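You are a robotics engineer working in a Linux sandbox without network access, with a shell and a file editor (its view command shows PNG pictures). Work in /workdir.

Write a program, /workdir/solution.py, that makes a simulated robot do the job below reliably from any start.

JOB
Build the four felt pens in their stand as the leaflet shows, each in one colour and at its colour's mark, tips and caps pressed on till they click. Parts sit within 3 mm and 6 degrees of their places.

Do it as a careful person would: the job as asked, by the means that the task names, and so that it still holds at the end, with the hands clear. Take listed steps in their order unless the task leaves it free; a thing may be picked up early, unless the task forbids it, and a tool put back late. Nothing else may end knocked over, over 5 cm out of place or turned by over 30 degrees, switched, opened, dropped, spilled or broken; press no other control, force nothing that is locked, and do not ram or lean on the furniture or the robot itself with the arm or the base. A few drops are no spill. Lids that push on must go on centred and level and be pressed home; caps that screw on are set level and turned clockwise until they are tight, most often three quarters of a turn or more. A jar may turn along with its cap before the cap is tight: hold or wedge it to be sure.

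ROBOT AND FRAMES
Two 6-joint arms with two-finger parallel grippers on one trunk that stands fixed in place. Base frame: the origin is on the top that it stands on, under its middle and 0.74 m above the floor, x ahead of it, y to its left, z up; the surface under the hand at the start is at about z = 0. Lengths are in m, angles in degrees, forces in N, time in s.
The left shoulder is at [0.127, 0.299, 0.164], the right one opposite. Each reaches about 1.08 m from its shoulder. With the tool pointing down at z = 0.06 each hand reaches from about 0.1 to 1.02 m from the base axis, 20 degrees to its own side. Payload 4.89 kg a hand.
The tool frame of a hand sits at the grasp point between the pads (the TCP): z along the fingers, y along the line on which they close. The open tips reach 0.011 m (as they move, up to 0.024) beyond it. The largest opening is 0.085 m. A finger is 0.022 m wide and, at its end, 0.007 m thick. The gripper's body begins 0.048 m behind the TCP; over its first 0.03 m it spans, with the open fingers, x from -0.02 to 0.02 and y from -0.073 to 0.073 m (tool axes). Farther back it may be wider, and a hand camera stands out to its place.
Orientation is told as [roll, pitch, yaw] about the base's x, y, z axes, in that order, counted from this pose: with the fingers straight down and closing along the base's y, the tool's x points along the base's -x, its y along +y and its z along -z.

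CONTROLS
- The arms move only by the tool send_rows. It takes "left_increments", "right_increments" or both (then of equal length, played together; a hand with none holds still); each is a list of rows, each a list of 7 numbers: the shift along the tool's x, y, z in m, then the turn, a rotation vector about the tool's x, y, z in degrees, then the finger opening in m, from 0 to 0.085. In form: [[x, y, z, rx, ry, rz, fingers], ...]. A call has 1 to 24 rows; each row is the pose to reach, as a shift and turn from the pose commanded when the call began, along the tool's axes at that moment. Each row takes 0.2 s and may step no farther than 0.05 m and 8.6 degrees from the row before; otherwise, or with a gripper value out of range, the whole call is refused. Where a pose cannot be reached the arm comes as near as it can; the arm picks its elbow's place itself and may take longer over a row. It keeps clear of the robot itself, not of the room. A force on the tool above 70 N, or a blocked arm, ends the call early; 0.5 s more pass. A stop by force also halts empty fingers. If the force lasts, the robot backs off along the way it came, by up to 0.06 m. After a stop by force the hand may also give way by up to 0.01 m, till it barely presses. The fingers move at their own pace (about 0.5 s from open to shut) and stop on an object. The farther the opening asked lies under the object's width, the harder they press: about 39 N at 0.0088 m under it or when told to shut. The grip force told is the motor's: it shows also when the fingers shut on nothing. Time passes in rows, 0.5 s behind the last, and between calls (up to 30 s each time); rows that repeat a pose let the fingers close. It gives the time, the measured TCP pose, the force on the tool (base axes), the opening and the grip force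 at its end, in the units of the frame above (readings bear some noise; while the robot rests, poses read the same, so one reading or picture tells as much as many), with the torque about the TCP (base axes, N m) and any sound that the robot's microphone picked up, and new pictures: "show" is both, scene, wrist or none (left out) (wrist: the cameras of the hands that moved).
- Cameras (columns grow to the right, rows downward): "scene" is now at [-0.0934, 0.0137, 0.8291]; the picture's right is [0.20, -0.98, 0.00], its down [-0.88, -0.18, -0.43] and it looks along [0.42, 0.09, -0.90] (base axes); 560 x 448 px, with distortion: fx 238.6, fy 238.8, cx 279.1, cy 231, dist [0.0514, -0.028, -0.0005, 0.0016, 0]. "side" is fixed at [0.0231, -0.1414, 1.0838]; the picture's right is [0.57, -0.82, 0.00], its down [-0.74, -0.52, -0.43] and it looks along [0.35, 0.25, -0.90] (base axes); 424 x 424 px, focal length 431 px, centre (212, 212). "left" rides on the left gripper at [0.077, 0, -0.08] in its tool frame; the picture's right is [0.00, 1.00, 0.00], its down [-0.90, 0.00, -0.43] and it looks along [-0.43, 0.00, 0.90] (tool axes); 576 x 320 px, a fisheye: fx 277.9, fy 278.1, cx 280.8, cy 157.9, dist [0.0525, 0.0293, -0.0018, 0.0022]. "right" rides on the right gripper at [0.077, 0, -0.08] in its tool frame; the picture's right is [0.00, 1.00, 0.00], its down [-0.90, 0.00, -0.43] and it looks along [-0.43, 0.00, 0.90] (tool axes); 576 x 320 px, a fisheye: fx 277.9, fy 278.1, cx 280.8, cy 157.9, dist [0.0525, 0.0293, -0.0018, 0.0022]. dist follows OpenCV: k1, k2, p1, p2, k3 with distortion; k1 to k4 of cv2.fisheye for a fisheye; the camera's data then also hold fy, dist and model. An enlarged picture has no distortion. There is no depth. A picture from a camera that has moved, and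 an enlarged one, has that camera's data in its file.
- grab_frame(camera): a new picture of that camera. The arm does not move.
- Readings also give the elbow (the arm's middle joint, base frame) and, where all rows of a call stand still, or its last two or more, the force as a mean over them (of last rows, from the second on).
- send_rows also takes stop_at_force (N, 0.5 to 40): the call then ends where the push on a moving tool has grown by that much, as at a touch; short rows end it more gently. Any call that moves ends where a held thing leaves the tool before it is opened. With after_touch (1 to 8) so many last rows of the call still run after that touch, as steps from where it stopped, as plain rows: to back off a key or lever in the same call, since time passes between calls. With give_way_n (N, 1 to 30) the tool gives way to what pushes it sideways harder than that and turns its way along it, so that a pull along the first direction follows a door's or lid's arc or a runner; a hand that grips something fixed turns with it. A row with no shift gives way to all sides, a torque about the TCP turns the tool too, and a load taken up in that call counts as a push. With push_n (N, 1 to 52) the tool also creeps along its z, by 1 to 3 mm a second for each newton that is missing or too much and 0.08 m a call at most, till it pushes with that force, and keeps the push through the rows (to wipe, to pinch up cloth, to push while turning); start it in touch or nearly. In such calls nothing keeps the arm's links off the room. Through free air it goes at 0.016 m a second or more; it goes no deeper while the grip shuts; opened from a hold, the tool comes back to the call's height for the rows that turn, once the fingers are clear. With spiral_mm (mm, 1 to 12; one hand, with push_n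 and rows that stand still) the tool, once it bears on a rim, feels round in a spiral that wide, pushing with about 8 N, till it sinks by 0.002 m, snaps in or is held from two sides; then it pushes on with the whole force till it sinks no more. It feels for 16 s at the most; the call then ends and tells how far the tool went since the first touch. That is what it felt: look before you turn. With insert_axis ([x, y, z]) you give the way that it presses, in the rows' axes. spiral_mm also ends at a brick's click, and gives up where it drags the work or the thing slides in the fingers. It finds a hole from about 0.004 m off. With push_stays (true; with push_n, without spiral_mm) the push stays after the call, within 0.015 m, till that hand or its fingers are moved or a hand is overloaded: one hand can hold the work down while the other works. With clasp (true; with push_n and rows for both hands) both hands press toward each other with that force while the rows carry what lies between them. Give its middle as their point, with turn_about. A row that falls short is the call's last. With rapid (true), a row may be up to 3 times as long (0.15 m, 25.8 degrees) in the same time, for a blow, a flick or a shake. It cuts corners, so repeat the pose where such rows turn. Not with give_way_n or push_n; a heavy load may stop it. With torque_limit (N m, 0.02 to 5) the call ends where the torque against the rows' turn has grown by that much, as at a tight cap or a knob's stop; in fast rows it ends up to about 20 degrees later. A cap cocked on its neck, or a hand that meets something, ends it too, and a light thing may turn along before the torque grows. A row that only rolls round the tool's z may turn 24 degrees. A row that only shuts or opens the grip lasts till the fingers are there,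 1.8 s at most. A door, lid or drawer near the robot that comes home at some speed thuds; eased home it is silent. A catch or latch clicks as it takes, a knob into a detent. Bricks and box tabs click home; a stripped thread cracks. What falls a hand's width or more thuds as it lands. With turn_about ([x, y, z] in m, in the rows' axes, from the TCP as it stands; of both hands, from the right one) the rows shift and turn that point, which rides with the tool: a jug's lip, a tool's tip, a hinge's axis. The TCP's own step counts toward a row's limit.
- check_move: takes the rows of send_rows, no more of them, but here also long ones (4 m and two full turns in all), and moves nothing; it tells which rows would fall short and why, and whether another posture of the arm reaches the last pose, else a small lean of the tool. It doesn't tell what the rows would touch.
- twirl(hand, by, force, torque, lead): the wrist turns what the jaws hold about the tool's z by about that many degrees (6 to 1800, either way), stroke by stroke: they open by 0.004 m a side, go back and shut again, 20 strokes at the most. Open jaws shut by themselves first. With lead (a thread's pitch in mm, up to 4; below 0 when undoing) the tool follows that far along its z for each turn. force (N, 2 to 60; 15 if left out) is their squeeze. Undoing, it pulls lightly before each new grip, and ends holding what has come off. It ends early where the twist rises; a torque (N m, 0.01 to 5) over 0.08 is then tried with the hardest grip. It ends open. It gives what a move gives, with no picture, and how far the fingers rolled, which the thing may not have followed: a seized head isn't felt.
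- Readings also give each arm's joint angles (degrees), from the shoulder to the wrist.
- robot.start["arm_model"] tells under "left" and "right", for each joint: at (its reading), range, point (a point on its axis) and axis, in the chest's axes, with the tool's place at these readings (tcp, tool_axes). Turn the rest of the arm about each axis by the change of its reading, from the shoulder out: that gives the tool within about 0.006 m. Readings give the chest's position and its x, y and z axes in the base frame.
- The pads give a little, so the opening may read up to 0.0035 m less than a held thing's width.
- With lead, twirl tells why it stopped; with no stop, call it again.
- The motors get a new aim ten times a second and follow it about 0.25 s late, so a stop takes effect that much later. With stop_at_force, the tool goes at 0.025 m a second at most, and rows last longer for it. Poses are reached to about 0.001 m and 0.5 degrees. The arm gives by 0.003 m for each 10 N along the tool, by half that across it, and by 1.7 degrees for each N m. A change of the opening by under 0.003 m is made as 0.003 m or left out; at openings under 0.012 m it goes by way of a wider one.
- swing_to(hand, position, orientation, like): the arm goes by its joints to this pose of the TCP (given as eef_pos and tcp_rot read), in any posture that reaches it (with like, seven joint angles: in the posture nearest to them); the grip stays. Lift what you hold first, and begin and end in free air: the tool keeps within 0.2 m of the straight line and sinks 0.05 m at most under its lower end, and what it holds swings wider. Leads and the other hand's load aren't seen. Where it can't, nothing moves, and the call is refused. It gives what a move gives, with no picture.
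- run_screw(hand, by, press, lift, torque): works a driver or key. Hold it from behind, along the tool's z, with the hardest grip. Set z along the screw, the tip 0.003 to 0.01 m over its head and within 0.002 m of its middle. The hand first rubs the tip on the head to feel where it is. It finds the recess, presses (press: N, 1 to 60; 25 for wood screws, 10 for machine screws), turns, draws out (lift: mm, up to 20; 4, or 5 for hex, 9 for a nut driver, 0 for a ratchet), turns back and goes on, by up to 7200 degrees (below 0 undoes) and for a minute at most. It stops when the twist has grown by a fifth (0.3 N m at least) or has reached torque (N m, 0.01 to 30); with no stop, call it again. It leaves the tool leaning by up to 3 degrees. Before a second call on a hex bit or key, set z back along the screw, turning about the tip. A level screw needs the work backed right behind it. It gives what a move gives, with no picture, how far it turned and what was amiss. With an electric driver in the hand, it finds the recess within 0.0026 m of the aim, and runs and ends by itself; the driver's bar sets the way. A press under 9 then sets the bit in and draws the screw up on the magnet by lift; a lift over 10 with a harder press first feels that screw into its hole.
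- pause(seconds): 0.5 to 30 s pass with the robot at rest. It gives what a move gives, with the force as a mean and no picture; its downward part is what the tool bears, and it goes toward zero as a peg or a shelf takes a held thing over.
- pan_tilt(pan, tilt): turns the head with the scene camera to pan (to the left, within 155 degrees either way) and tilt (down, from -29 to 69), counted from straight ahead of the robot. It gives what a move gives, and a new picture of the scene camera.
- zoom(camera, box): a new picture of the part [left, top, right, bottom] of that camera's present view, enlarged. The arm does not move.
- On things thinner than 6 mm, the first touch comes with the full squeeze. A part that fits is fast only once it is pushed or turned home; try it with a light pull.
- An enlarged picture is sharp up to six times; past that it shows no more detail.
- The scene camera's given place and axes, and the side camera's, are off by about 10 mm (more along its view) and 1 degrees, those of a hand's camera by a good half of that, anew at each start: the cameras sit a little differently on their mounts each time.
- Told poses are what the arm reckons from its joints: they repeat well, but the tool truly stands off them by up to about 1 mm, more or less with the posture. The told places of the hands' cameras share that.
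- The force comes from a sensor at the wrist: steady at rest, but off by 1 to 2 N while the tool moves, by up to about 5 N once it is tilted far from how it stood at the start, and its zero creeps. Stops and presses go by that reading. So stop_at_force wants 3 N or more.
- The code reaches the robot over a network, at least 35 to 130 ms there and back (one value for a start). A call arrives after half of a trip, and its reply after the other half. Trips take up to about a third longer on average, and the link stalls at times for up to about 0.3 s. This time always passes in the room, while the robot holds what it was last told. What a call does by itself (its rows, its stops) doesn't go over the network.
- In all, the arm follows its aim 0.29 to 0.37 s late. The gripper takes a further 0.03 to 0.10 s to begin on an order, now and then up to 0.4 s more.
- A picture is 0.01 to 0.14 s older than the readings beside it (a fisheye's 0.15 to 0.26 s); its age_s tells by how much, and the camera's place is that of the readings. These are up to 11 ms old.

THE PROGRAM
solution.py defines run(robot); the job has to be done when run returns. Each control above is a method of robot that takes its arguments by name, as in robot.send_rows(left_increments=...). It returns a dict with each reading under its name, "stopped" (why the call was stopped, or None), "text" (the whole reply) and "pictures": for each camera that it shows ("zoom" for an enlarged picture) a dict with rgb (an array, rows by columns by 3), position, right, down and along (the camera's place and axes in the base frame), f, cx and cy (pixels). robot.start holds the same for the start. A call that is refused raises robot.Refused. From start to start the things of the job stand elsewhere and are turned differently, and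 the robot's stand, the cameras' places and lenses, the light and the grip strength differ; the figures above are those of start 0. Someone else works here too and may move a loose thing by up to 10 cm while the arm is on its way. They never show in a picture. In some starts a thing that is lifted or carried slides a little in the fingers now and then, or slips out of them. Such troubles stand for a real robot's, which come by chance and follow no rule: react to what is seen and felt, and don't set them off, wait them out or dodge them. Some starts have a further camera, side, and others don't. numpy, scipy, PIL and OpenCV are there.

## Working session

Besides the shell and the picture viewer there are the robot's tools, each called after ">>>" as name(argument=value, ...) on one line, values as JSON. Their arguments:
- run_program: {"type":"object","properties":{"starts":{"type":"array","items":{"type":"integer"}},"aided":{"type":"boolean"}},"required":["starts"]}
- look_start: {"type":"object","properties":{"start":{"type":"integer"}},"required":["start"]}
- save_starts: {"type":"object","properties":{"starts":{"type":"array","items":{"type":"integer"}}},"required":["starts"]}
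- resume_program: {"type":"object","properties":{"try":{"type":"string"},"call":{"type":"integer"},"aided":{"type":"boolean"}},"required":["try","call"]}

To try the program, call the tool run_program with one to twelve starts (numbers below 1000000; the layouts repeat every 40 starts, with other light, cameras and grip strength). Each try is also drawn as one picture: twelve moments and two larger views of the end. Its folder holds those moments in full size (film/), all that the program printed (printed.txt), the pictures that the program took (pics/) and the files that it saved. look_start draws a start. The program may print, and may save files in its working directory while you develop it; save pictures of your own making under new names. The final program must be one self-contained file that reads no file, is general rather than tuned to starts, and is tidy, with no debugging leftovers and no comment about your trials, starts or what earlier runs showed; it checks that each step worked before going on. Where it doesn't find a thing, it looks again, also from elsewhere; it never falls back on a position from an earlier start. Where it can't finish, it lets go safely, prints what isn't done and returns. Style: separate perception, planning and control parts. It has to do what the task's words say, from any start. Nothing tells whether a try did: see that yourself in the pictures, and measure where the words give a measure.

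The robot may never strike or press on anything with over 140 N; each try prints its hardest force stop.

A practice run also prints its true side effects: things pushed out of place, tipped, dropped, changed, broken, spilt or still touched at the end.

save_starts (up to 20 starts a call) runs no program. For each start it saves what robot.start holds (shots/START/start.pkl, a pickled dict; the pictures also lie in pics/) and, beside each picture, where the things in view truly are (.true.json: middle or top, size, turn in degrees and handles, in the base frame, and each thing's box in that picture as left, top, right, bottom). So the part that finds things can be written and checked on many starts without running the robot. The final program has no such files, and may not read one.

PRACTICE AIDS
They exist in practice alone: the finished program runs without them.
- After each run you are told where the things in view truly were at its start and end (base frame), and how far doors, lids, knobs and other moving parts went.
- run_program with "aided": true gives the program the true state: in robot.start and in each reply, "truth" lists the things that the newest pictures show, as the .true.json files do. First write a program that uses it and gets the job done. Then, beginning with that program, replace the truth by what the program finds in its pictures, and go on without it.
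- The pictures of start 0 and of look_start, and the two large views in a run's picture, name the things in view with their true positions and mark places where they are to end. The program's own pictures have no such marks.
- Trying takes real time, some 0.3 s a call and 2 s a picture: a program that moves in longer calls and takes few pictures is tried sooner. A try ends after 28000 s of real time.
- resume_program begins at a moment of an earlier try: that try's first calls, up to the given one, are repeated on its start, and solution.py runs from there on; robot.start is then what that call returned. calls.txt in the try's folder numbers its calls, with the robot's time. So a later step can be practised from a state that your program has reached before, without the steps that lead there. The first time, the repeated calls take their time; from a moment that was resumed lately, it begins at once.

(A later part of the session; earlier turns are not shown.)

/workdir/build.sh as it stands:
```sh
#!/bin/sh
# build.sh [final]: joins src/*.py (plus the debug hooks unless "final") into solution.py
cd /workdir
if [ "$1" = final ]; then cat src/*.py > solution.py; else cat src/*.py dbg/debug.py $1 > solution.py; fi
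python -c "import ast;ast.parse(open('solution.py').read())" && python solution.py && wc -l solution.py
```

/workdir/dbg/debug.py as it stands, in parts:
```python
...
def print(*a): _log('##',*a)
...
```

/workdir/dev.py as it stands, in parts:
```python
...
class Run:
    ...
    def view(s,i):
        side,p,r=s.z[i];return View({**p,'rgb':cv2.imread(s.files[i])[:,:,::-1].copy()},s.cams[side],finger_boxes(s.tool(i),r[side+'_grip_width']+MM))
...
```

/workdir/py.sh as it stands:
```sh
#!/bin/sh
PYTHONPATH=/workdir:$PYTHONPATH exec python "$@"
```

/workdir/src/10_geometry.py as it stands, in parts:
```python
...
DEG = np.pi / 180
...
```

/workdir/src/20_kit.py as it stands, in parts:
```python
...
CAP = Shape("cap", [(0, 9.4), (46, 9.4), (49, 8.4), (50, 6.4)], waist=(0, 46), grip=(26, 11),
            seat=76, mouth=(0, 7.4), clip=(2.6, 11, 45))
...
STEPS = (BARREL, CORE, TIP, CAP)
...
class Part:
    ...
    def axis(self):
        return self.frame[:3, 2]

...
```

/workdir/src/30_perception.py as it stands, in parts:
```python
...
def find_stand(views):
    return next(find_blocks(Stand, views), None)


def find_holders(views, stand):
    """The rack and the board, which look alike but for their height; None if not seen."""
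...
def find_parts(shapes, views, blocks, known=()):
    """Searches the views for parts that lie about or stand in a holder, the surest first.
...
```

```bash
cd /workdir && cat src/50_control.py
```

```text
# ======================================================================================
# Control
# ======================================================================================

ROWS_PER_CALL = 20
FEELING_HEIGHT = 0.1  # fingers that go down below this height do so slowly, minding the force
TOUCH_FORCE, BUMP_FORCE, PRESS_FORCE = 4, 9, 52
ARM_GIVE = 0.3 * MM  # for each newton
LIGHT_PUSH = 2, 7  # the forces between which it is felt how much a thing gives


class Setback(Exception):
    """A step did not go as planned, so the job has to look again and try anew."""


class Arm:
    """One arm: its readings, the pose it was last told, and the part in its fingers."""

    def __init__(self, robot, side):
        start = robot.start
        self.robot, self.side, self.reading = robot, side, start
        self.base = np.add(start["arm_model"][side]["point"][0], start["chest position"])
        picture = start["pictures"].get(side) or robot.grab_frame(camera=side)["pictures"][side]
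        self.camera = HandCamera(picture)
        self.mount = inverse(self.frame) @ camera_frame(picture)
        self.aim, self.opening = self.frame, WIDE_OPEN
        self.load = None  # in the tool's frame
        self.clicks = 0

    @property
    def frame(self):
        turns = Rotation.from_euler("xyz", self.reading[self.side + "_tcp_rot"], degrees=True)
        return pose(turns.as_matrix() @ FINGERS_DOWN, self.reading[self.side + "_eef_pos"])

    @property
    def force(self):
        return np.array(self.reading[self.side + "_force"])

    @property
    def width(self):
        return self.reading[self.side + "_grip_width"]

    def call(self, control, **arguments):
        try:
            reply = getattr(self.robot, control)(**arguments)
        except self.robot.Refused as refusal:
            raise Setback(f"a call was refused ({refusal})") from refusal
        self.reading = {**self.reading, **reply}
        self.clicks += any(sound in reply["text"] for sound in ("snap", "click"))
        return reply

    def rows(self, frames):
        """The argument that tells these tool frames, counted from the pose told last."""
        rows, last = [], np.zeros(3)
        for frame in frames:
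            change = inverse(self.aim) @ frame
            spin = turn_vector(change[:3, :3])
            last = min(spin, spin - 2 * np.pi * unit(spin), key=lambda each: norm(each - last))
            rows.append([float(value) for value in (*change[:3, 3], *last / DEG, self.opening)])
        return {self.side + "_increments": rows}

    def can_follow(self, frames):
        picks = np.unique(np.linspace(0, len(frames) - 1, 24).round().astype(int))
        try:
            reply = self.robot.check_move(**self.rows([frames[k] for k in picks]))
        except self.robot.Refused:
            return False
        return "fall short" not in reply["text"]

    def follow(self, frames, **options):
        """Moves through tool frames; tells whether it came to the end."""
        for first in range(0, len(frames), ROWS_PER_CALL):
            batch = frames[first:first + ROWS_PER_CALL]
            reply = self.call("send_rows", **self.rows(batch), **options)
            if reply["stopped"] or "out of reach" in reply["text"]:
                self.settle()
                return False
            self.aim = batch[-1]
        return True

    def settle(self):
        """Lets the arm come to rest and counts further moves from where it then is."""
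        self.call("pause", seconds=0.5)
        self.aim = self.frame

    def feel(self, goal, force=TOUCH_FORCE, pace=2.5 * MM):
        """Goes slowly in a straight line; tells whether it came there without a touch."""
        return self.follow(straight(self.aim, goal, pace), stop_at_force=force)

    def sound_out(self, frame, force):
        """Goes down on what is expected at a frame; returns how much higher it is met."""
        if self.feel(shifted(frame, 3 * MM * UP), force, 6 * MM):
            self.feel(shifted(frame, -5 * MM * UP), force, 1.5 * MM)
        return self.frame[2, 3] - frame[2, 3]

    def rise(self, height):
        """Goes straight up, at first slowly."""
        clear = shifted(self.aim, min(height, 0.02) * UP)
        rows = straight(self.aim, clear, 8 * MM) + straight(clear, shifted(self.aim, height * UP))
        if not self.follow(rows):
            raise Setback("the hand was stopped on its way up")

    def set_fingers(self, opening):
        self.opening = opening
        self.follow([self.aim] * 2)

    def grip(self, width):
        """Shuts the fingers on a thing of about this width, meeting it gently."""
        for opening in (*np.arange(width - 2 * MM, self.opening - 3 * MM, 3.5 * MM)[2::-1], 0):
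            self.set_fingers(opening)

    def travel(self, space, frames, opening, height):
        """Goes to a height over the first frame that it can get to; returns its number, or None."""
        openings = self.width, self.width if opening is None else opening
        for number, frame in enumerate(frames):
            goal = shifted(frame, height * UP)
            for rows in space.routes(self.aim, goal, openings, self.load):
                if self.can_follow(rows + straight(rows[-1], frame)):
                    self.opening = self.opening if opening is None else opening
                    self.arrive(rows, goal)
                    return number
        return None

    def arrive(self, rows, goal):
        """Follows a route and goes down to its goal, near the table slowly."""
        slow = min(FEELING_HEIGHT - lowest_fingertip(goal), rows[-1][2, 3] - goal[2, 3])
        above = shifted(goal, slow * UP) if slow > MM else goal
        if not (self.follow(rows + straight(rows[-1], above))
                and (above is goal or self.feel(goal, BUMP_FORCE, 7 * MM))):
            raise Setback("the hand was stopped on its way")

    def look(self, points):
        """An enlarged picture of these points."""
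        self.settle()
        box = self.camera.box_around(local(self.aim @ self.mount @ self.camera.correction, points))
        picture = self.call("zoom", camera=self.side, box=box)["pictures"]["zoom"]
        return View(picture, self.camera, finger_boxes(self.aim, self.width + MM))

    def press(self, floor, unloaded, least_give=0.0):
        """Pushes down step by step till a click is heard, and takes the push off again.

        It gives up at the greatest force or when the TCP has come down to `floor`. `unloaded`
        is the upward force that is read while the hand touches nothing. It tells False, without
        pushing harder, if what it met gave less than `least_give` to a light push.
        """
        start, clicks = self.frame, self.clicks
        pushes, heights = [0.0], [start[2, 3]]

        def step(height):
            drift = np.clip((self.frame - start)[:3, 3] * [1, 1, 0], -MM, MM)
            self.follow([shifted(self.aim, height * UP - 0.5 * drift)] * 2)
            return self.force[2] - unloaded

        for _ in range(30):
            push = step(-1.5 * MM)
            pushes.append(max(push, pushes[-1] + 1e-3))
            heights.append(self.frame[2, 3])
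            give = np.ptp(np.interp(LIGHT_PUSH, pushes, heights))
            blocked = push > LIGHT_PUSH[1] and give < least_give
            if blocked or self.clicks > clicks or push > PRESS_FORCE or heights[-1] < floor:
                break
        for _ in range(12):
            if push > 0.7:
                push = step(np.clip(push * ARM_GIVE, 0.5 * MM, 4 * MM))
        return not blocked
```

```bash
cd /workdir && cat src/60_job.py
```

```text
# ======================================================================================
# The job
# ======================================================================================

TRIES_PER_PART = 12
SHARED_STRIP = 0.07  # how far beyond the middle of the table an arm's survey is trusted
CONE_GAP, CONE_HEIGHT = 9 * MM, 27 * MM  # fingers this far apart bear on a tip at this height
TIP_GIVE = 0.6 * MM  # a tip that gives less to a light push stands on the barrel's rim

# Sideways shifts with which a part that caught on a rim is offered again.
NUDGES = 1.3 * MM * np.array([[0, 0], [-1, 0], [1, 0], [0, 1], [0, -1], [-1, 1], [1, -1], [-1, -1],
                              [1, 1], [-2, 0], [2, 0]])


class Job:
    """Builds the pens step by step; one arm works while the other rests at its side."""

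    def __init__(self, robot):
        self.arms = [Arm(robot, side) for side in ("left", "right")]
        self.arm = self.arms[0]  # the one that moved last
        self.world = World()
        self.done = set()  # (shape, colour) of the parts that were felt or heard to be home
        self.mistakes = []  # parts that a closer look did not find where they seemed to be
        self.lost = {}  # (shape, colour): where the part slipped out of the fingers
        self.searches = 0  # how often the whole table was searched
        self.stale = False  # whether things may have moved since the last survey

    # ---------------------------------------------------------------- moving about

    def space(self, arm, but=None):
        other, = (each for each in self.arms if each is not arm)
        return Space(arm.base, self.world.solids(but) + rest_posture(other.base, other.load).solids)

    def rest(self, arm):
        """Takes an arm out to its own side, if need be with less than the usual room."""
        goal = rest_posture(arm.base, arm.load).frame
        if np.abs(arm.aim - goal).max() < 0.02:
            return
        for gap in np.array([6, 0, -15, -40]) * MM:
            routes = self.space(arm).routes(arm.aim, goal, [arm.width] * 2, arm.load, gap)
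            rows = next(routes, None)
            if rows and arm.follow(rows + straight(rows[-1], goal)):
                return
        raise Setback(f"the {arm.side} arm cannot get out of the way")

    def travel(self, arm, frames, opening=None, height=0.0):
        """Like Arm.travel, after the other arm has made room."""
        for other in self.arms:
            if other is not arm:
                self.rest(other)
        self.arm = arm
        return arm.travel(self.space(arm), frames, opening, height)

    def approach(self, frames_for, height=0.0, opening=None):
        """Takes either hand over one of the frames planned for it; returns that frame, or None."""
        for arm in self.ready_arms():
            frames = list(frames_for(arm))
            number = self.travel(arm, frames, opening, height) if frames else None
            if number is not None:
                return frames[number]
        return None

    def ready_arms(self):
        return sorted(self.arms, key=lambda arm: arm is not self.arm)

    def nearest_arms(self, point):
        return sorted(self.arms, key=lambda arm: norm(arm.base - point))

    # ---------------------------------------------------------------- finding things

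    def scan(self, arm, repeat):
        """Pictures from high above of an arm's half of the table."""
        views = []
        for spot, goal in survey_poses(arm.base, repeat):
            if self.travel(arm, [goal], None if arm.load else WIDE_OPEN) is not None:
                views.append(arm.look(spot + 0.21 * heading(YAWS[::6])))
                views[-1].fingers += moved(arm.load, arm.aim).solids if arm.load else []
        return views

    def prepare(self):
        """Looks the table over and calibrates each hand's camera on the stand."""
        for arm in sorted(self.arms, key=lambda each: -abs(each.aim[1, 3])):
            if not self.stale:
                arm.follow(straight(arm.aim, drawn_back(arm.aim)))
            self.rest(arm)
        left = self.arms[0]
        left.set_fingers(WIDE_OPEN)
        self.world.walls = find_walls(left.look([*NEAREST_WALLS, 0] + 0.28 * heading(YAWS)))
        self.searches += self.stale
        scans = {arm: self.scan(arm, self.searches) for arm in self.arms}
        for arm, views in scans.items():
            arm.camera.set_balance(views)
        self.find_furniture(renewed(scans))
        for arm in reversed(self.arms):
            self.calibrate(arm)
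        self.take_stock(renewed(scans))

    def calibrate(self, arm):
        stand = self.world.stand
        views = (arm.look(stand.middle + 0.125 * heading(YAWS))
                 for goal in calibration_poses(stand) if self.travel(arm, [goal]) is not None)
        if not calibrate(arm.camera, list(itertools.islice(views, 7))):
            raise Setback(f"the {arm.side} hand's camera could not be calibrated")

    def find_furniture(self, scans):
        world, views = self.world, sum(scans.values(), [])
        if not views:
            raise Setback("neither hand can get over the table")
        world.leaflet = find_leaflet(views) or world.leaflet
        stand = next(filter(None, map(find_stand, filter(None, [views, *scans.values()]))), None)
        if not stand:
            raise Setback("the stand is nowhere to be seen")
        rack, board = find_holders(views, stand)
        world.stand, world.rack, world.board = stand, rack or world.rack, board or world.board

    def take_stock(self, scans):
        """Notes, from each arm's views, where the blocks and the parts still needed are."""
        world, all_views = self.world, sum(scans.values(), [])
        self.find_furniture(scans)
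        world.holes = world.holes or read_marks(world.stand, all_views)
        world.loose = {}
        self.note_parts([(part, trust) for arm, views in scans.items() if views
                         for part, trust in self.search(views)
                         if part.middle[1] * np.sign(arm.base[1]) > -SHARED_STRIP])
        if world.board:
            world.board = face_board(world.board, all_views, world.loose.values())
        self.stale = False

    def survey(self, repeat=0):
        self.take_stock({arm: self.scan(arm, repeat) for arm in self.ready_arms()})

    def wanted(self):
        held = [arm.load.key for arm in self.arms if arm.load]
        return [(shape, colour) for shape in STEPS for colour in COLOURS
                if shape not in self.world.built[colour] and (shape, colour) not in held]

    def search(self, views):
        world = self.world
        known = world.pens() + world.stand.prints + (world.leaflet.solids if world.leaflet else [])
        shapes = [shape for shape in STEPS if any(shape is each for each, _ in self.wanted())]
        return find_parts(shapes, views, world.blocks, known)

    def doubts(self, part):
        """How often this part was already looked for in vain at this place."""
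        return sum(each.key == part.key and norm(each.middle - part.middle) < 0.012
                   for each in self.mistakes)

    def note_parts(self, sightings):
        loose = self.world.loose
        sightings = [(part, trust * 0.75 ** self.doubts(part)) for part, trust in sightings]
        for part, _ in distinct(sightings, LEAST_TRUST):
            if part.key in self.wanted() and not any(map(part.overlaps, loose.values())):
                loose.setdefault(part.key, part)

    def missed(self, part):
        self.mistakes.append(part)
        return Setback(f"the {part} is not where it was")

    def absent(self, shape, colour):
        """Notes that a part is not in its pen, so that it is looked for everywhere again."""
        self.world.built[colour] = [each for each in self.world.built[colour] if each is not shape]
        self.mistakes = [each for each in self.mistakes if each.key != (shape, colour)]
        return Setback(f"the {colour} {shape.name} is missing")

    def close_views(self, part, radius):
        """Two pictures of a part from close by and well apart, by an arm that can take them."""
        for arm in self.nearest_arms(part.middle):
            views = []
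            for offset in sight_lines(part, self.world.solids(part.key)):
                if views and angle_between(offset, views[0].eye - part.middle) < 28 * DEG:
                    continue
                goals = viewpoints(arm.base, arm.aim, part.middle, offset)
                if self.travel(arm, goals, WIDE_OPEN) is not None:
                    views.append(arm.look(around(part.middle, radius)))
                if len(views) == 2:
                    return views
        raise self.missed(part)

    def inspect(self, part):
        """Finds a lying part and its neighbours more exactly."""
        if part.upright:
            return part
        world, radius = self.world, 0.04 + part.shape.length / 1.4
        views = self.close_views(part, radius)
        for name in ("stand", "rack", "board"):
            block = getattr(world, name)
            if block and sum(view.sees(block.rim).sum() for view in views) > 30:
                block, support = fit_outline(block, views, (1, 1, 0.5, 0.05, 0.05, 0.5), 3 * MM)
                if support < 0.3:
                    raise Setback(f"the {name} has moved")
                setattr(world, name, block)
        sightings = [(each, trust) for each, trust in self.search(views)
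                     if norm(each.middle - part.middle) < radius]
        near = [world.loose.pop(key) for key, each in list(world.loose.items())
                if norm(each.middle - part.middle) < radius + 0.02]
        self.note_parts(sightings + [(each, FAIR_TRUST) for each in near if each.key != part.key])
        if part.key not in world.loose:
            raise self.missed(part)
        return world.loose[part.key]

    def confirm(self, arm, part):
        """Looks past the fingers at a part; returns how far it is from where it was thought."""
        view = arm.look(around(part.middle, 0.6 * part.shape.length + 0.01))
        seen, trust = refine_part(part, [view], self.world.blocks)
        height = part.shape.grip[0]
        shift = (seen.at(height) - part.at(height)) * [1, 1, part.upright]
        if trust < LEAST_TRUST or seen.colour != part.colour or norm(shift) > 3.5 * MM:
            raise self.missed(part)
        return shift

    def follow_stand(self, view, screens=()):
        """Notes the stand's exact place from a close view; tells whether it is still there."""
        stand, support = fit_outline(self.world.stand, [view], (2, 2, 1, 0.1, 0.1, 1), 3 * MM,
                                     [*screens, *self.world.pens()])
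        if support > 0.45:
            self.world.stand = stand
        return support > 0.45

    def find_seat(self, view, shape, colour, screens):
        """Where exactly a part has to go, from a close view of its place."""
        world = self.world
        found = self.follow_stand(view, screens)
        seat = world.seated(shape, colour)
        if shape is not BARREL:
            pen, support = fit_outline(world.seated(TIPPED if shape is CAP else BARREL, colour),
                                       [view], (0.6, 0.6, 0.3, 0.5, 0.5, 1), 2 * MM,
                                       [*screens, *world.pens(colour), *world.stand.solids])
            rim, found = pen.at(shape.seat + entry_depth(shape)), support > 0.4
            seat = replace(seat, frame=pose(np.eye(3), rim - entry_depth(shape) * UP))
        if not found:
            raise Setback("the stand has moved")
        return seat

    # ---------------------------------------------------------------- taking parts

    def fetch(self, shape, colour):
        """Finds a part and takes it. One that seems to have fallen into its place is left there."""
        world, key = self.world, (shape, colour)
        if key not in world.loose or self.doubts(world.loose[key]):
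            self.searches += 1
            self.survey(self.searches)
        part, seat = world.loose.get(key), world.seated(*key)
        if part and not (part.upright and part.overlaps(seat)):
            self.take(self.inspect(part))
        elif shape is not CORE or (key in self.lost and seat.is_under(self.lost[key])):
            world.place(key)
        else:
            raise self.absent(shape, colour)

    def take(self, part):
        """Takes a part so that it can be fitted; failing that, moves it or a neighbour away."""
        seat = self.world.seated(*part.key)
        for arm in self.nearest_arms(part.middle):
            if self.pick(arm, part, direct_grasps(part, seat, self.space(arm, part.key),
                                                  self.space(arm, part.colour))):
                return
        neighbours = (self.inspect(each) for each in self.world.neighbours(part))
        if not any(map(self.clear_away, itertools.chain([part], neighbours))):
            raise Setback(f"there is no room to take the {part}")

    def clear_away(self, part):
        """Carries or rolls a part into the open; tells whether there is room for either."""
        arms = self.nearest_arms(part.middle)
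        for arm in arms:
            if self.pick(arm, part, free_grasps(self.space(arm, part.key), laying_grasps(part))):
                self.lay_down(arm)
                return True
        return not part.upright and any(self.roll(arm, part) for arm in arms)

    def pick(self, arm, part, grasps):
        """Takes a part with the first grasp that the arm can get to; tells whether there is one."""
        for grasp in itertools.islice(grasps, 8):
            if self.travel(arm, [grasp.frame], grasp.opening, grasp.lift) is not None:
                break
        else:
            return False
        goal = shifted(grasp.frame, self.confirm(arm, part))
        arrived = (arm.feel(shifted(goal, (grasp.lift - 0.6 * HOVER) * UP), pace=6 * MM)
                   and arm.feel(goal, pace=4 * MM))
        if not arrived:
            if arm.frame[2, 3] - goal[2, 3] > 2 * MM:
                raise Setback(f"the fingers met something on their way to the {part}")
            arm.follow([shifted(arm.aim, MM * UP)])
        arm.grip(grasp.width)
        del self.world.loose[part.key]
        if abs(arm.width - grasp.width) > 3.5 * MM:
            arm.set_fingers(grasp.opening)
            raise self.missed(part)
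        arm.load = moved(grasp.held, inverse(arm.frame) @ goal)
        arm.rise(max(grasp.lift, part.shape.sunk + 0.025))
        return True

    def lay_down(self, arm):
        """Lays the held part on a free spot of the table."""
        for frame in itertools.islice(layings(self.space(arm), arm.load, arm.aim), 12):
            if self.travel(arm, [frame], height=0.012) is not None:
                break
        else:
            raise Setback(f"there is no room to lay down the {arm.load}")
        arm.feel(frame, pace=2 * MM)
        self.world.loose[arm.load.key] = moved(arm.load, frame)
        self.let_go(arm, laying_opening(arm.load))

    def let_go(self, arm, opening, height=0.05):
        arm.set_fingers(opening)
        arm.load = None
        arm.rise(height)

    def roll(self, arm, part):
        """Rolls a part away from what it lies against; tells whether there is room for that."""
        strokes = rolls(self.space(arm, part.key), part)
        number = self.travel(arm, [frame for frame, _ in strokes], 0.03, HOVER) if strokes else None
        if number is None:
            return False
        frame, stroke = strokes[number]
        frame = shifted(frame, self.confirm(arm, part))
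        arm.set_fingers(0)
        if abs(arm.sound_out(frame, 3)) > 2.5 * MM:
            raise Setback(f"the fingertips did not land on the {part}")
        arm.follow([shifted(arm.aim, -1.5 * MM * UP)])
        arm.feel(shifted(arm.aim, stroke), BUMP_FORCE)
        arm.rise(0.04)
        self.world.loose[part.key] = moved(part, pose(np.eye(3), stroke / 2))
        return True

    def has_lost_load(self, arm):
        """Tells whether the fingers have shut on nothing, and notes where that was."""
        if not arm.load or arm.width > 1.3 * arm.load.shape.radius:
            return False
        print(f"The {arm.load} slipped out of the fingers.")
        self.lost[arm.load.key], arm.load = apply(arm.frame, arm.load.at(0)), None
        return True

    def check_grip(self, arm):
        if self.has_lost_load(arm):
            raise Setback("the hand is empty")

    # ---------------------------------------------------------------- fitting parts

    def line_up(self, arm):
        """Looks at the held part over its place; returns the tool frame that seats it, and it."""
        shape, colour = arm.load.key
        rim = self.world.seated(shape, colour).at(entry_depth(shape))
        top = apply(arm.aim, arm.load.top)
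        view = arm.look(np.vstack([around(rim, 0.05), around(top, 0.012)]))
        self.check_grip(arm)
        part, trust = fit_held(moved(arm.load, arm.aim), view, arm.aim)
        if trust < 0.35:
            raise Setback(f"the {part} has shifted in the fingers")
        arm.load = moved(part, inverse(arm.aim))
        seat = self.find_seat(view, shape, colour, part.solids)
        upright = turned(arm.aim, swing(part.axis, UP), part.at(0))
        return shifted(upright, seat.at(0) - part.at(0)), seat

    def fit(self, arm):
        """Puts the held part into its place in the pen, and lets go of it."""
        shape, colour = arm.load.key
        depth = entry_depth(shape)
        frames = fittings(self.space(arm, colour), arm.load, self.world.seated(shape, colour))
        if self.travel(arm, frames, height=depth + HOVER) is not None:
            for nudge in NUDGES:
                home, seat = self.line_up(arm)
                home = shifted(home, np.c_[np.cross(home[:3, 1], UP), home[:3, 1]] @ nudge)
                arm.clicks = 0
                if self.insert(arm, home, seat):
                    self.world.place(seat.key)
                    self.let_go(arm, release_opening(shape), 0.055)
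                    return
                arm.rise(home[2, 3] + depth + HOVER - arm.aim[2, 3])
        self.lay_down(arm)

    def insert(self, arm, home, seat):
        """Goes down to the frame that seats the held part; tells whether the part went in."""
        shape, unloaded = seat.shape, arm.force[2]
        depth = entry_depth(shape)
        if arm.feel(shifted(home, (depth + 3 * MM) * UP), pace=6 * MM):
            if shape is TIP:
                return arm.press(home[2, 3] - MM, unloaded, TIP_GIVE)
            if arm.feel(shifted(home, (depth - 5 * MM) * UP), pace=1.6 * MM):
                arm.feel(shifted(home, (finger_stop(home, shape, seat) + 0.5 * MM) * UP), 5, 5 * MM)
        self.check_grip(arm)
        entered = depth - (arm.frame[2, 3] - home[2, 3])
        return entered > (depth - 9 * MM if shape is CAP else 6 * MM)

    def poise(self, part, height, opening):
        """Goes over a part in a pen; returns the tool frame with the fingertips at its height."""
        frame = self.approach(lambda arm: upright_grips(
            self.space(arm, part.colour), part.at(height), YAWS, opening), 0.04, opening)
        if frame is None:
            raise Setback(f"neither hand can get over the {part}")
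        if not self.follow_stand(self.arm.look(around(part.top - 0.03 * UP, 0.07))):
            raise Setback("the stand has moved")
        return shifted(frame, self.world.seated(*part.key).top - part.top)

    def drive_home(self, shape, colour):
        """Feels with the fingertips that a part is in its place, and presses it till it clicks.

        A barrel or core only has to be all the way down. A tip is pressed on its cone.
        """
        part = self.world.seated(BARREL if shape is CORE else shape, colour)
        contact = (CONE_HEIGHT, CONE_GAP) if shape is TIP else (part.shape.length, 0)
        frame = self.poise(part, *contact)
        arm, unloaded = self.arm, self.arm.force[2]
        arm.follow([shifted(frame, 0.038 * UP)])
        gap = arm.sound_out(frame, TOUCH_FORCE)
        if shape in (TIP, CAP) and gap > -3 * MM and not arm.clicks:
            arm.press(frame[2, 3] - 4 * MM, unloaded)
            gap = 0 if arm.clicks else arm.frame[2, 3] - frame[2, 3]
        if shape is TIP:
            arm.set_fingers(release_opening(TIP))
        arm.rise(0.04)
        if gap <= -3 * MM:
            raise self.absent(shape, colour)
        if gap > 3.5 * MM:
            raise Setback(f"the {colour} {shape.name} did not go home")

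    def view_clip(self, colour):
        """Looks down on a pen; returns its cap and the direction of the clip."""
        top = self.world.seated(CAP, colour).top
        if self.approach(lambda arm: viewpoints(arm.base, arm.aim, top, 0.16 * UP)) is None:
            raise Setback(f"neither hand can get over the {colour} pen")
        view = self.arm.look(around(top, 0.045))
        self.follow_stand(view)
        cap, trust = refine_part(self.world.seated(CAP, colour), [view], [])
        clip = find_clip(cap, view)
        if trust < LEAST_TRUST or clip is None:
            raise self.absent(CAP, colour)
        return cap, clip

    def twist(self, cap, clip, angle):
        """Takes a cap beside its clip and turns it; tells whether a hand has room for that."""
        frame = self.approach(lambda arm: twisting_grips(
            self.space(arm, cap.colour), cap, clip, angle), 0.032, TWISTING_OPENING)
        if frame is None:
            return False
        arm = self.arm
        if arm.feel(frame, pace=6 * MM):
            arm.set_fingers(2 * CAP.radius - 3.3 * MM)
            arm.follow(straight(arm.aim, turned(arm.aim, turn(angle * UP), arm.aim[:3, 3])))
        self.let_go(arm, TWISTING_OPENING, 0.04)
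        return True

    def turn_clip(self, colour):
        """Turns a cap till its clip points along the stand, as on the leaflet."""
        for _ in range(7):
            cap, clip = self.view_clip(colour)
            error = wrap(bearing(self.world.stand.frame[:3, 0]) - clip)
            if abs(error) < 3 * DEG:
                return
            angles = dict.fromkeys(np.clip(error, -limit, limit) for limit in TWIST_LIMITS)
            if not any(self.twist(cap, clip, angle) for angle in angles):
                break
        raise Setback(f"the {colour} cap's clip does not point the right way")

    def secure(self, shape, colour):
        """Makes sure that a part which was put in its place is home and the right way round."""
        if shape is CAP:
            self.turn_clip(colour)
        if not any(arm.clicks for arm in self.arms):
            self.drive_home(shape, colour)
        if shape is CAP:
            self.turn_clip(colour)
        self.done.add((shape, colour))

    # ---------------------------------------------------------------- the whole job

    def recover(self):
        """After a setback: lifts the hands clear and marks what is known as doubtful."""
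        self.stale = True
        for arm in self.arms:
            arm.settle()
            if arm.aim[2, 3] < 0.22:
                arm.follow(straight(arm.aim, shifted(arm.aim, 0.07 * UP), 0.012))
            self.has_lost_load(arm)

    def attempt(self, step, *arguments):
        """Does a step and tells whether it worked; after a setback it gets the hands clear."""
        try:
            step(*arguments)
        except Setback as setback:
            print(f"Looking again, since {setback}.")
            self.recover()
            return False
        return True

    def advance(self, shape, colour):
        """Does the next things that bring a part nearer to its place."""
        for arm in self.arms:
            arm.clicks = 0
        if self.stale:
            self.survey()
        if shape not in self.world.built[colour] and not any(arm.load for arm in self.arms):
            self.fetch(shape, colour)
        for arm in self.arms:
            if arm.load:
                self.fit(arm)
        if shape in self.world.built[colour]:
            self.secure(shape, colour)

    def build(self):
        """Takes the leaflet's steps in order; a part that gives trouble waits for the others."""
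        colours = COLOURS
        for shape in STEPS:
            tries = dict.fromkeys(colours, 0)
            while tries:
                held = [arm.load.colour for arm in self.arms if arm.load]
                colour = held[0] if held else min(tries, key=lambda each: tries[each] // 2)
                self.attempt(self.advance, shape, colour)
                tries[colour] += 1
                if (shape, colour) in self.done or tries[colour] == TRIES_PER_PART:
                    self.empty_hands()
                    del tries[colour]
            colours = [colour for colour in colours if (shape, colour) in self.done]

    def empty_hands(self):
        for arm in self.arms:
            for _ in range(3):
                if arm.load:
                    self.attempt(self.lay_down, arm)
            if arm.load:
                arm.feel(shifted(arm.aim, -arm.aim[2, 3] * UP), pace=5 * MM)
                self.attempt(self.let_go, arm, laying_opening(arm.load))

    def finish(self):
        for arm in self.arms:
            self.attempt(self.rest, arm)
        missing = [f"{colour} {shape.name}" for shape in STEPS for colour in COLOURS
                   if (shape, colour) not in self.done]
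        print("Not fitted: " + ", ".join(missing) + "." if missing else "All four pens are built.")


def run(robot):
    job = Job(robot)
    if any(job.attempt(job.prepare) for _ in range(4)):
        job.build()
    job.finish()
```

```bash
cd /workdir && awk 'length>100{print FILENAME": "FNR": "length}' src/*.py; cat dbg/debug.py; cat > exp/h3.py <<'EOF'
from dev import *
R=Run('029_start90');V=[R.view(z) for z in range(53,61)];stand=find_stand(V);B=[b for b in [stand,*find_holders(V,stand)] if b];W=[R.view(113),R.view(114)]
print([(str(q),q.middle*1e3,round(np.arcsin(q.axis[2])/DEG),round(t,2)) for q,t in find_parts([CAP],W,B,stand.prints)])
R=Run('029_start108');V=[R.view(z) for z in range(R.o,R.o+8)];stand=find_stand(V);B=[b for b in [stand,*find_holders(V,stand)] if b];W=[R.view(z) for z in range(39,43)]
print([(str(q),q.middle*1e3,round(np.arcsin(q.axis[2])/DEG),round(t,2)) for q,t in find_parts(STEPS[1:],W,B,stand.prints+[s for q in stand.slots for s in q.solids])])
EOF
./py.sh exp/h3.py
```

```text
# ---- DEBUG (not part of the final program)
import pickle as _pk, traceback as _tb, time as _time, builtins as _bi
_LOG=[];_REC=[];_T=[0.0];_NZ=[0];_JOB=[None]
def _f(v,k=1e3,n=1): return '['+' '.join(f'{x*k:.{n}f}' for x in np.ravel(v))+']'
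def _log(*a): _LOG.append(f'{_T[0]:.0f}s c{len(_REC)} z{_NZ[0]-1} '+' '.join(map(str,a)))
def print(*a): _log('##',*a)
def _p(p): return f'{p} {_f(p.middle)} yaw {bearing(p.axis)/DEG:.0f} pitch {np.arcsin(np.clip(p.axis[2],-1,1))/DEG:.1f}'
class _Robot:
    def __init__(s,r): s.r=r;s.start=r.start;s.Refused=r.Refused
    def __getattr__(s,name):
        def f(**kw):
            try: rep=getattr(s.r,name)(**kw)
            except s.Refused as e:
                _REC.append((name,kw,str(e)));_log('REFUSED',name,e);raise
            _REC.append((name,kw,{**rep,'pictures':{k:{a:b for a,b in v.items() if a!='rgb'} for k,v in rep['pictures'].items()}}))
            _T[0]=rep.get('t',_T[0]);_NZ[0]+=name=='zoom'
            if name=='check_move' and 'short' in rep['text']: _log('  check:',rep['text'][:150])
            if rep['stopped']: _log('  stop:',rep['stopped'][:110])
            if 'out of reach' in rep['text']: _log('  OUT OF REACH')
            if 'leant' in rep['text'] or 'struck' in rep['text']: _log('## LEANT',[l for l in rep['text'].split('\n') if 'leant' in l or 'struck' in l])
            if 'heard' in rep: _log('  heard:',rep['heard'])
            return rep
        return f
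def _wrap(owner,name,after=None,before=None):
    get=(lambda n:owner[n]) if isinstance(owner,dict) else (lambda n:getattr(owner,n))
    try: old=get(name)
    except (KeyError,AttributeError): return
    def new(*a,**k):
        if before: before(*a,**k)
        r=old(*a,**k)
        if after: after(r,*a,**k)
        return r
    owner.__setitem__(name,new) if isinstance(owner,dict) else setattr(owner,name,new)
_G=globals();_LAST={}
_wrap(_G,'fit_outline',lambda r,t,*a,**k:_LAST.__setitem__(type(t).__name__,(r[1],r[0].middle-t.middle,r[0])))
_wrap(_G,'refine_part',lambda r,t,v,*a,**k:_LAST.__setitem__('refine',r))
_wrap(_G,'calibrate',lambda r,c,v:_log('calib',len(v),r and _f(r.middle),_f(c.correction[:3,3]),_f(turn_vector(c.correction[:3,:3]),1/DEG,2)))
_wrap(_G,'find_parts',lambda r,*a,**k:_log('  seen',' '.join(f'{p.colour[:3]}-{p.shape.name[:3]}:{t:.2f}' for p,t in r)))
_wrap(_G,'fit_held',lambda r,p,v,t:_log('  held',f'{r[1]:.2f}','foot',_f((r[0].at(0)-p.at(0))@t[:3,:3]),'tilt',_f(np.cross(p.axis,r[0].axis)@t[:3,:3],1/DEG)))
_wrap(_G,'find_clip',lambda r,c,v:_log('  clip',r and round(wrap(r-bearing(_JOB[0].world.stand.frame[:3,0]))/DEG,1),_p(c),f"{_LAST['refine'][1]:.2f}"))
def _stock(r,j,s):
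    w=j.world;_log('stock',*[f'{type(b).__name__} {_f(b.frame[:3,3])} {bearing(b.frame[:3,0])/DEG:.1f}' for b in (*w.blocks,w.leaflet) if b],'missing',[f'{c} {s.name}' for s,c in j.wanted() if (s,c) not in w.loose])
_wrap(Job,'take_stock',_stock)
_wrap(Job,'inspect',lambda r,j,p:_log('inspect',_p(r),'moved',_f(r.middle-p.middle)))
_wrap(Job,'confirm',lambda r,j,a,p:_log('  confirm',a.side,p,_f(r),f"{_LAST['refine'][1]:.2f}",'tilt',round(np.arccos(min(1,-a.aim[2,2]))/DEG),'open',_f(a.opening)))
_wrap(Job,'pick',lambda r,j,a,p,g:_log('pick',r,a.side,p,'w',_f(a.width),a.load and _f(a.load.at(0))+_f(a.load.axis,1,2)))
_wrap(Job,'lay_down',lambda r,j,a:_log('laid',_f(a.aim[:3,3])))
_wrap(Job,'roll',lambda r,j,a,p:_log('roll',r,p))
_wrap(Job,'find_seat',lambda r,j,v,s,c,*a:_log('  seat',_f(r.at(0)),'stand',f"{_LAST['Stand'][0]:.2f}",_f(_LAST['Stand'][1]),*(() if s is BARREL else ('pen',f"{_LAST['Part'][0]:.2f}",_f(_LAST['Part'][1])))))
_wrap(Job,'insert',lambda r,j,a,h,s:_log('insert',r,s,'off',_f((a.frame-h)[:3,3]),'F',_f(a.force,1)))
def _press(r,a,floor,un,*_):
    R=[x[2] for x in _REC[_LAST['n']:] if x[0]=='send_rows']
    _log('  press',a.clicks,f'zero {un:.1f}',' '.join(f"{(x[a.side+'_eef_pos'][2]-floor)*1e3:.1f}/{x[a.side+'_force'][2]:.0f}" for x in R))
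_wrap(Arm,'press',_press,lambda *a:_LAST.__setitem__('n',len(_REC)))
_wrap(Arm,'sound_out',lambda r,a,f,F:_log('  gap',_f(r),'F',_f(a.force,1),'stand',f"{_LAST['Stand'][0]:.2f}",_f(_LAST['Stand'][1])))
_wrap(Job,'secure',lambda r,j,s,c:_log('DONE',c,s.name,sum(a.clicks for a in j.arms)))
_wrap(_G,'find_walls',lambda r,v:_log('walls',_f(r)))
_wrap(Job,'twist',lambda r,j,c,k,a:_log('  twist',r,j.arm.side,round(a/DEG)))
_wrap(Job,'recover',None,lambda j,*a:_log('  last fits',{k:round(v[0],2) for k,v in _LAST.items() if k not in('n','refine')},'refine' in _LAST and _p(_LAST['refine'][0])+f" {_LAST['refine'][1]:.2f}"))
_wrap(Job,'__init__',lambda r,j,rb:_JOB.__setitem__(0,j))
_run=run
def run(robot):
    t0=_time.process_time()
    try: _run(_Robot(robot))
    except Exception: _log('## CRASH',_tb.format_exc()[-700:])
    if type(robot).__name__!='Replay':
        open('log.txt','w').write('\n'.join(_LOG)+'\n');_pk.dump((robot.start,_REC),open('rec.pkl','wb'))
        L=[l.replace('## ','').replace('Looking again, since ','') for l in _LOG if '##' in l]
        _bi.print(L[-1],f'({len(L)-1} setbacks, cpu {_time.process_time()-t0:.0f})')
[('black cap', array([ 386.8, -306.6,   22. ]), -41, 0.66)]
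[('red cap', array([ 427.4, -140.3,    9.6]), -1, 0.84), ('green ink core', array([354.5,  41.2,   4.6]), 0, 0.73), ('blue ink core', array([259.6, 255.9,  38.2]), 89, 0.72), ('black ink core', array([263.6, 367.4,  38.2]), 89, 0.61), ('blue tip', array([ 283.2, -169.9,   26.1]), 89, 0.51)]
```

```bash
cd /workdir && ./build.sh
```

```text
2504 solution.py
```

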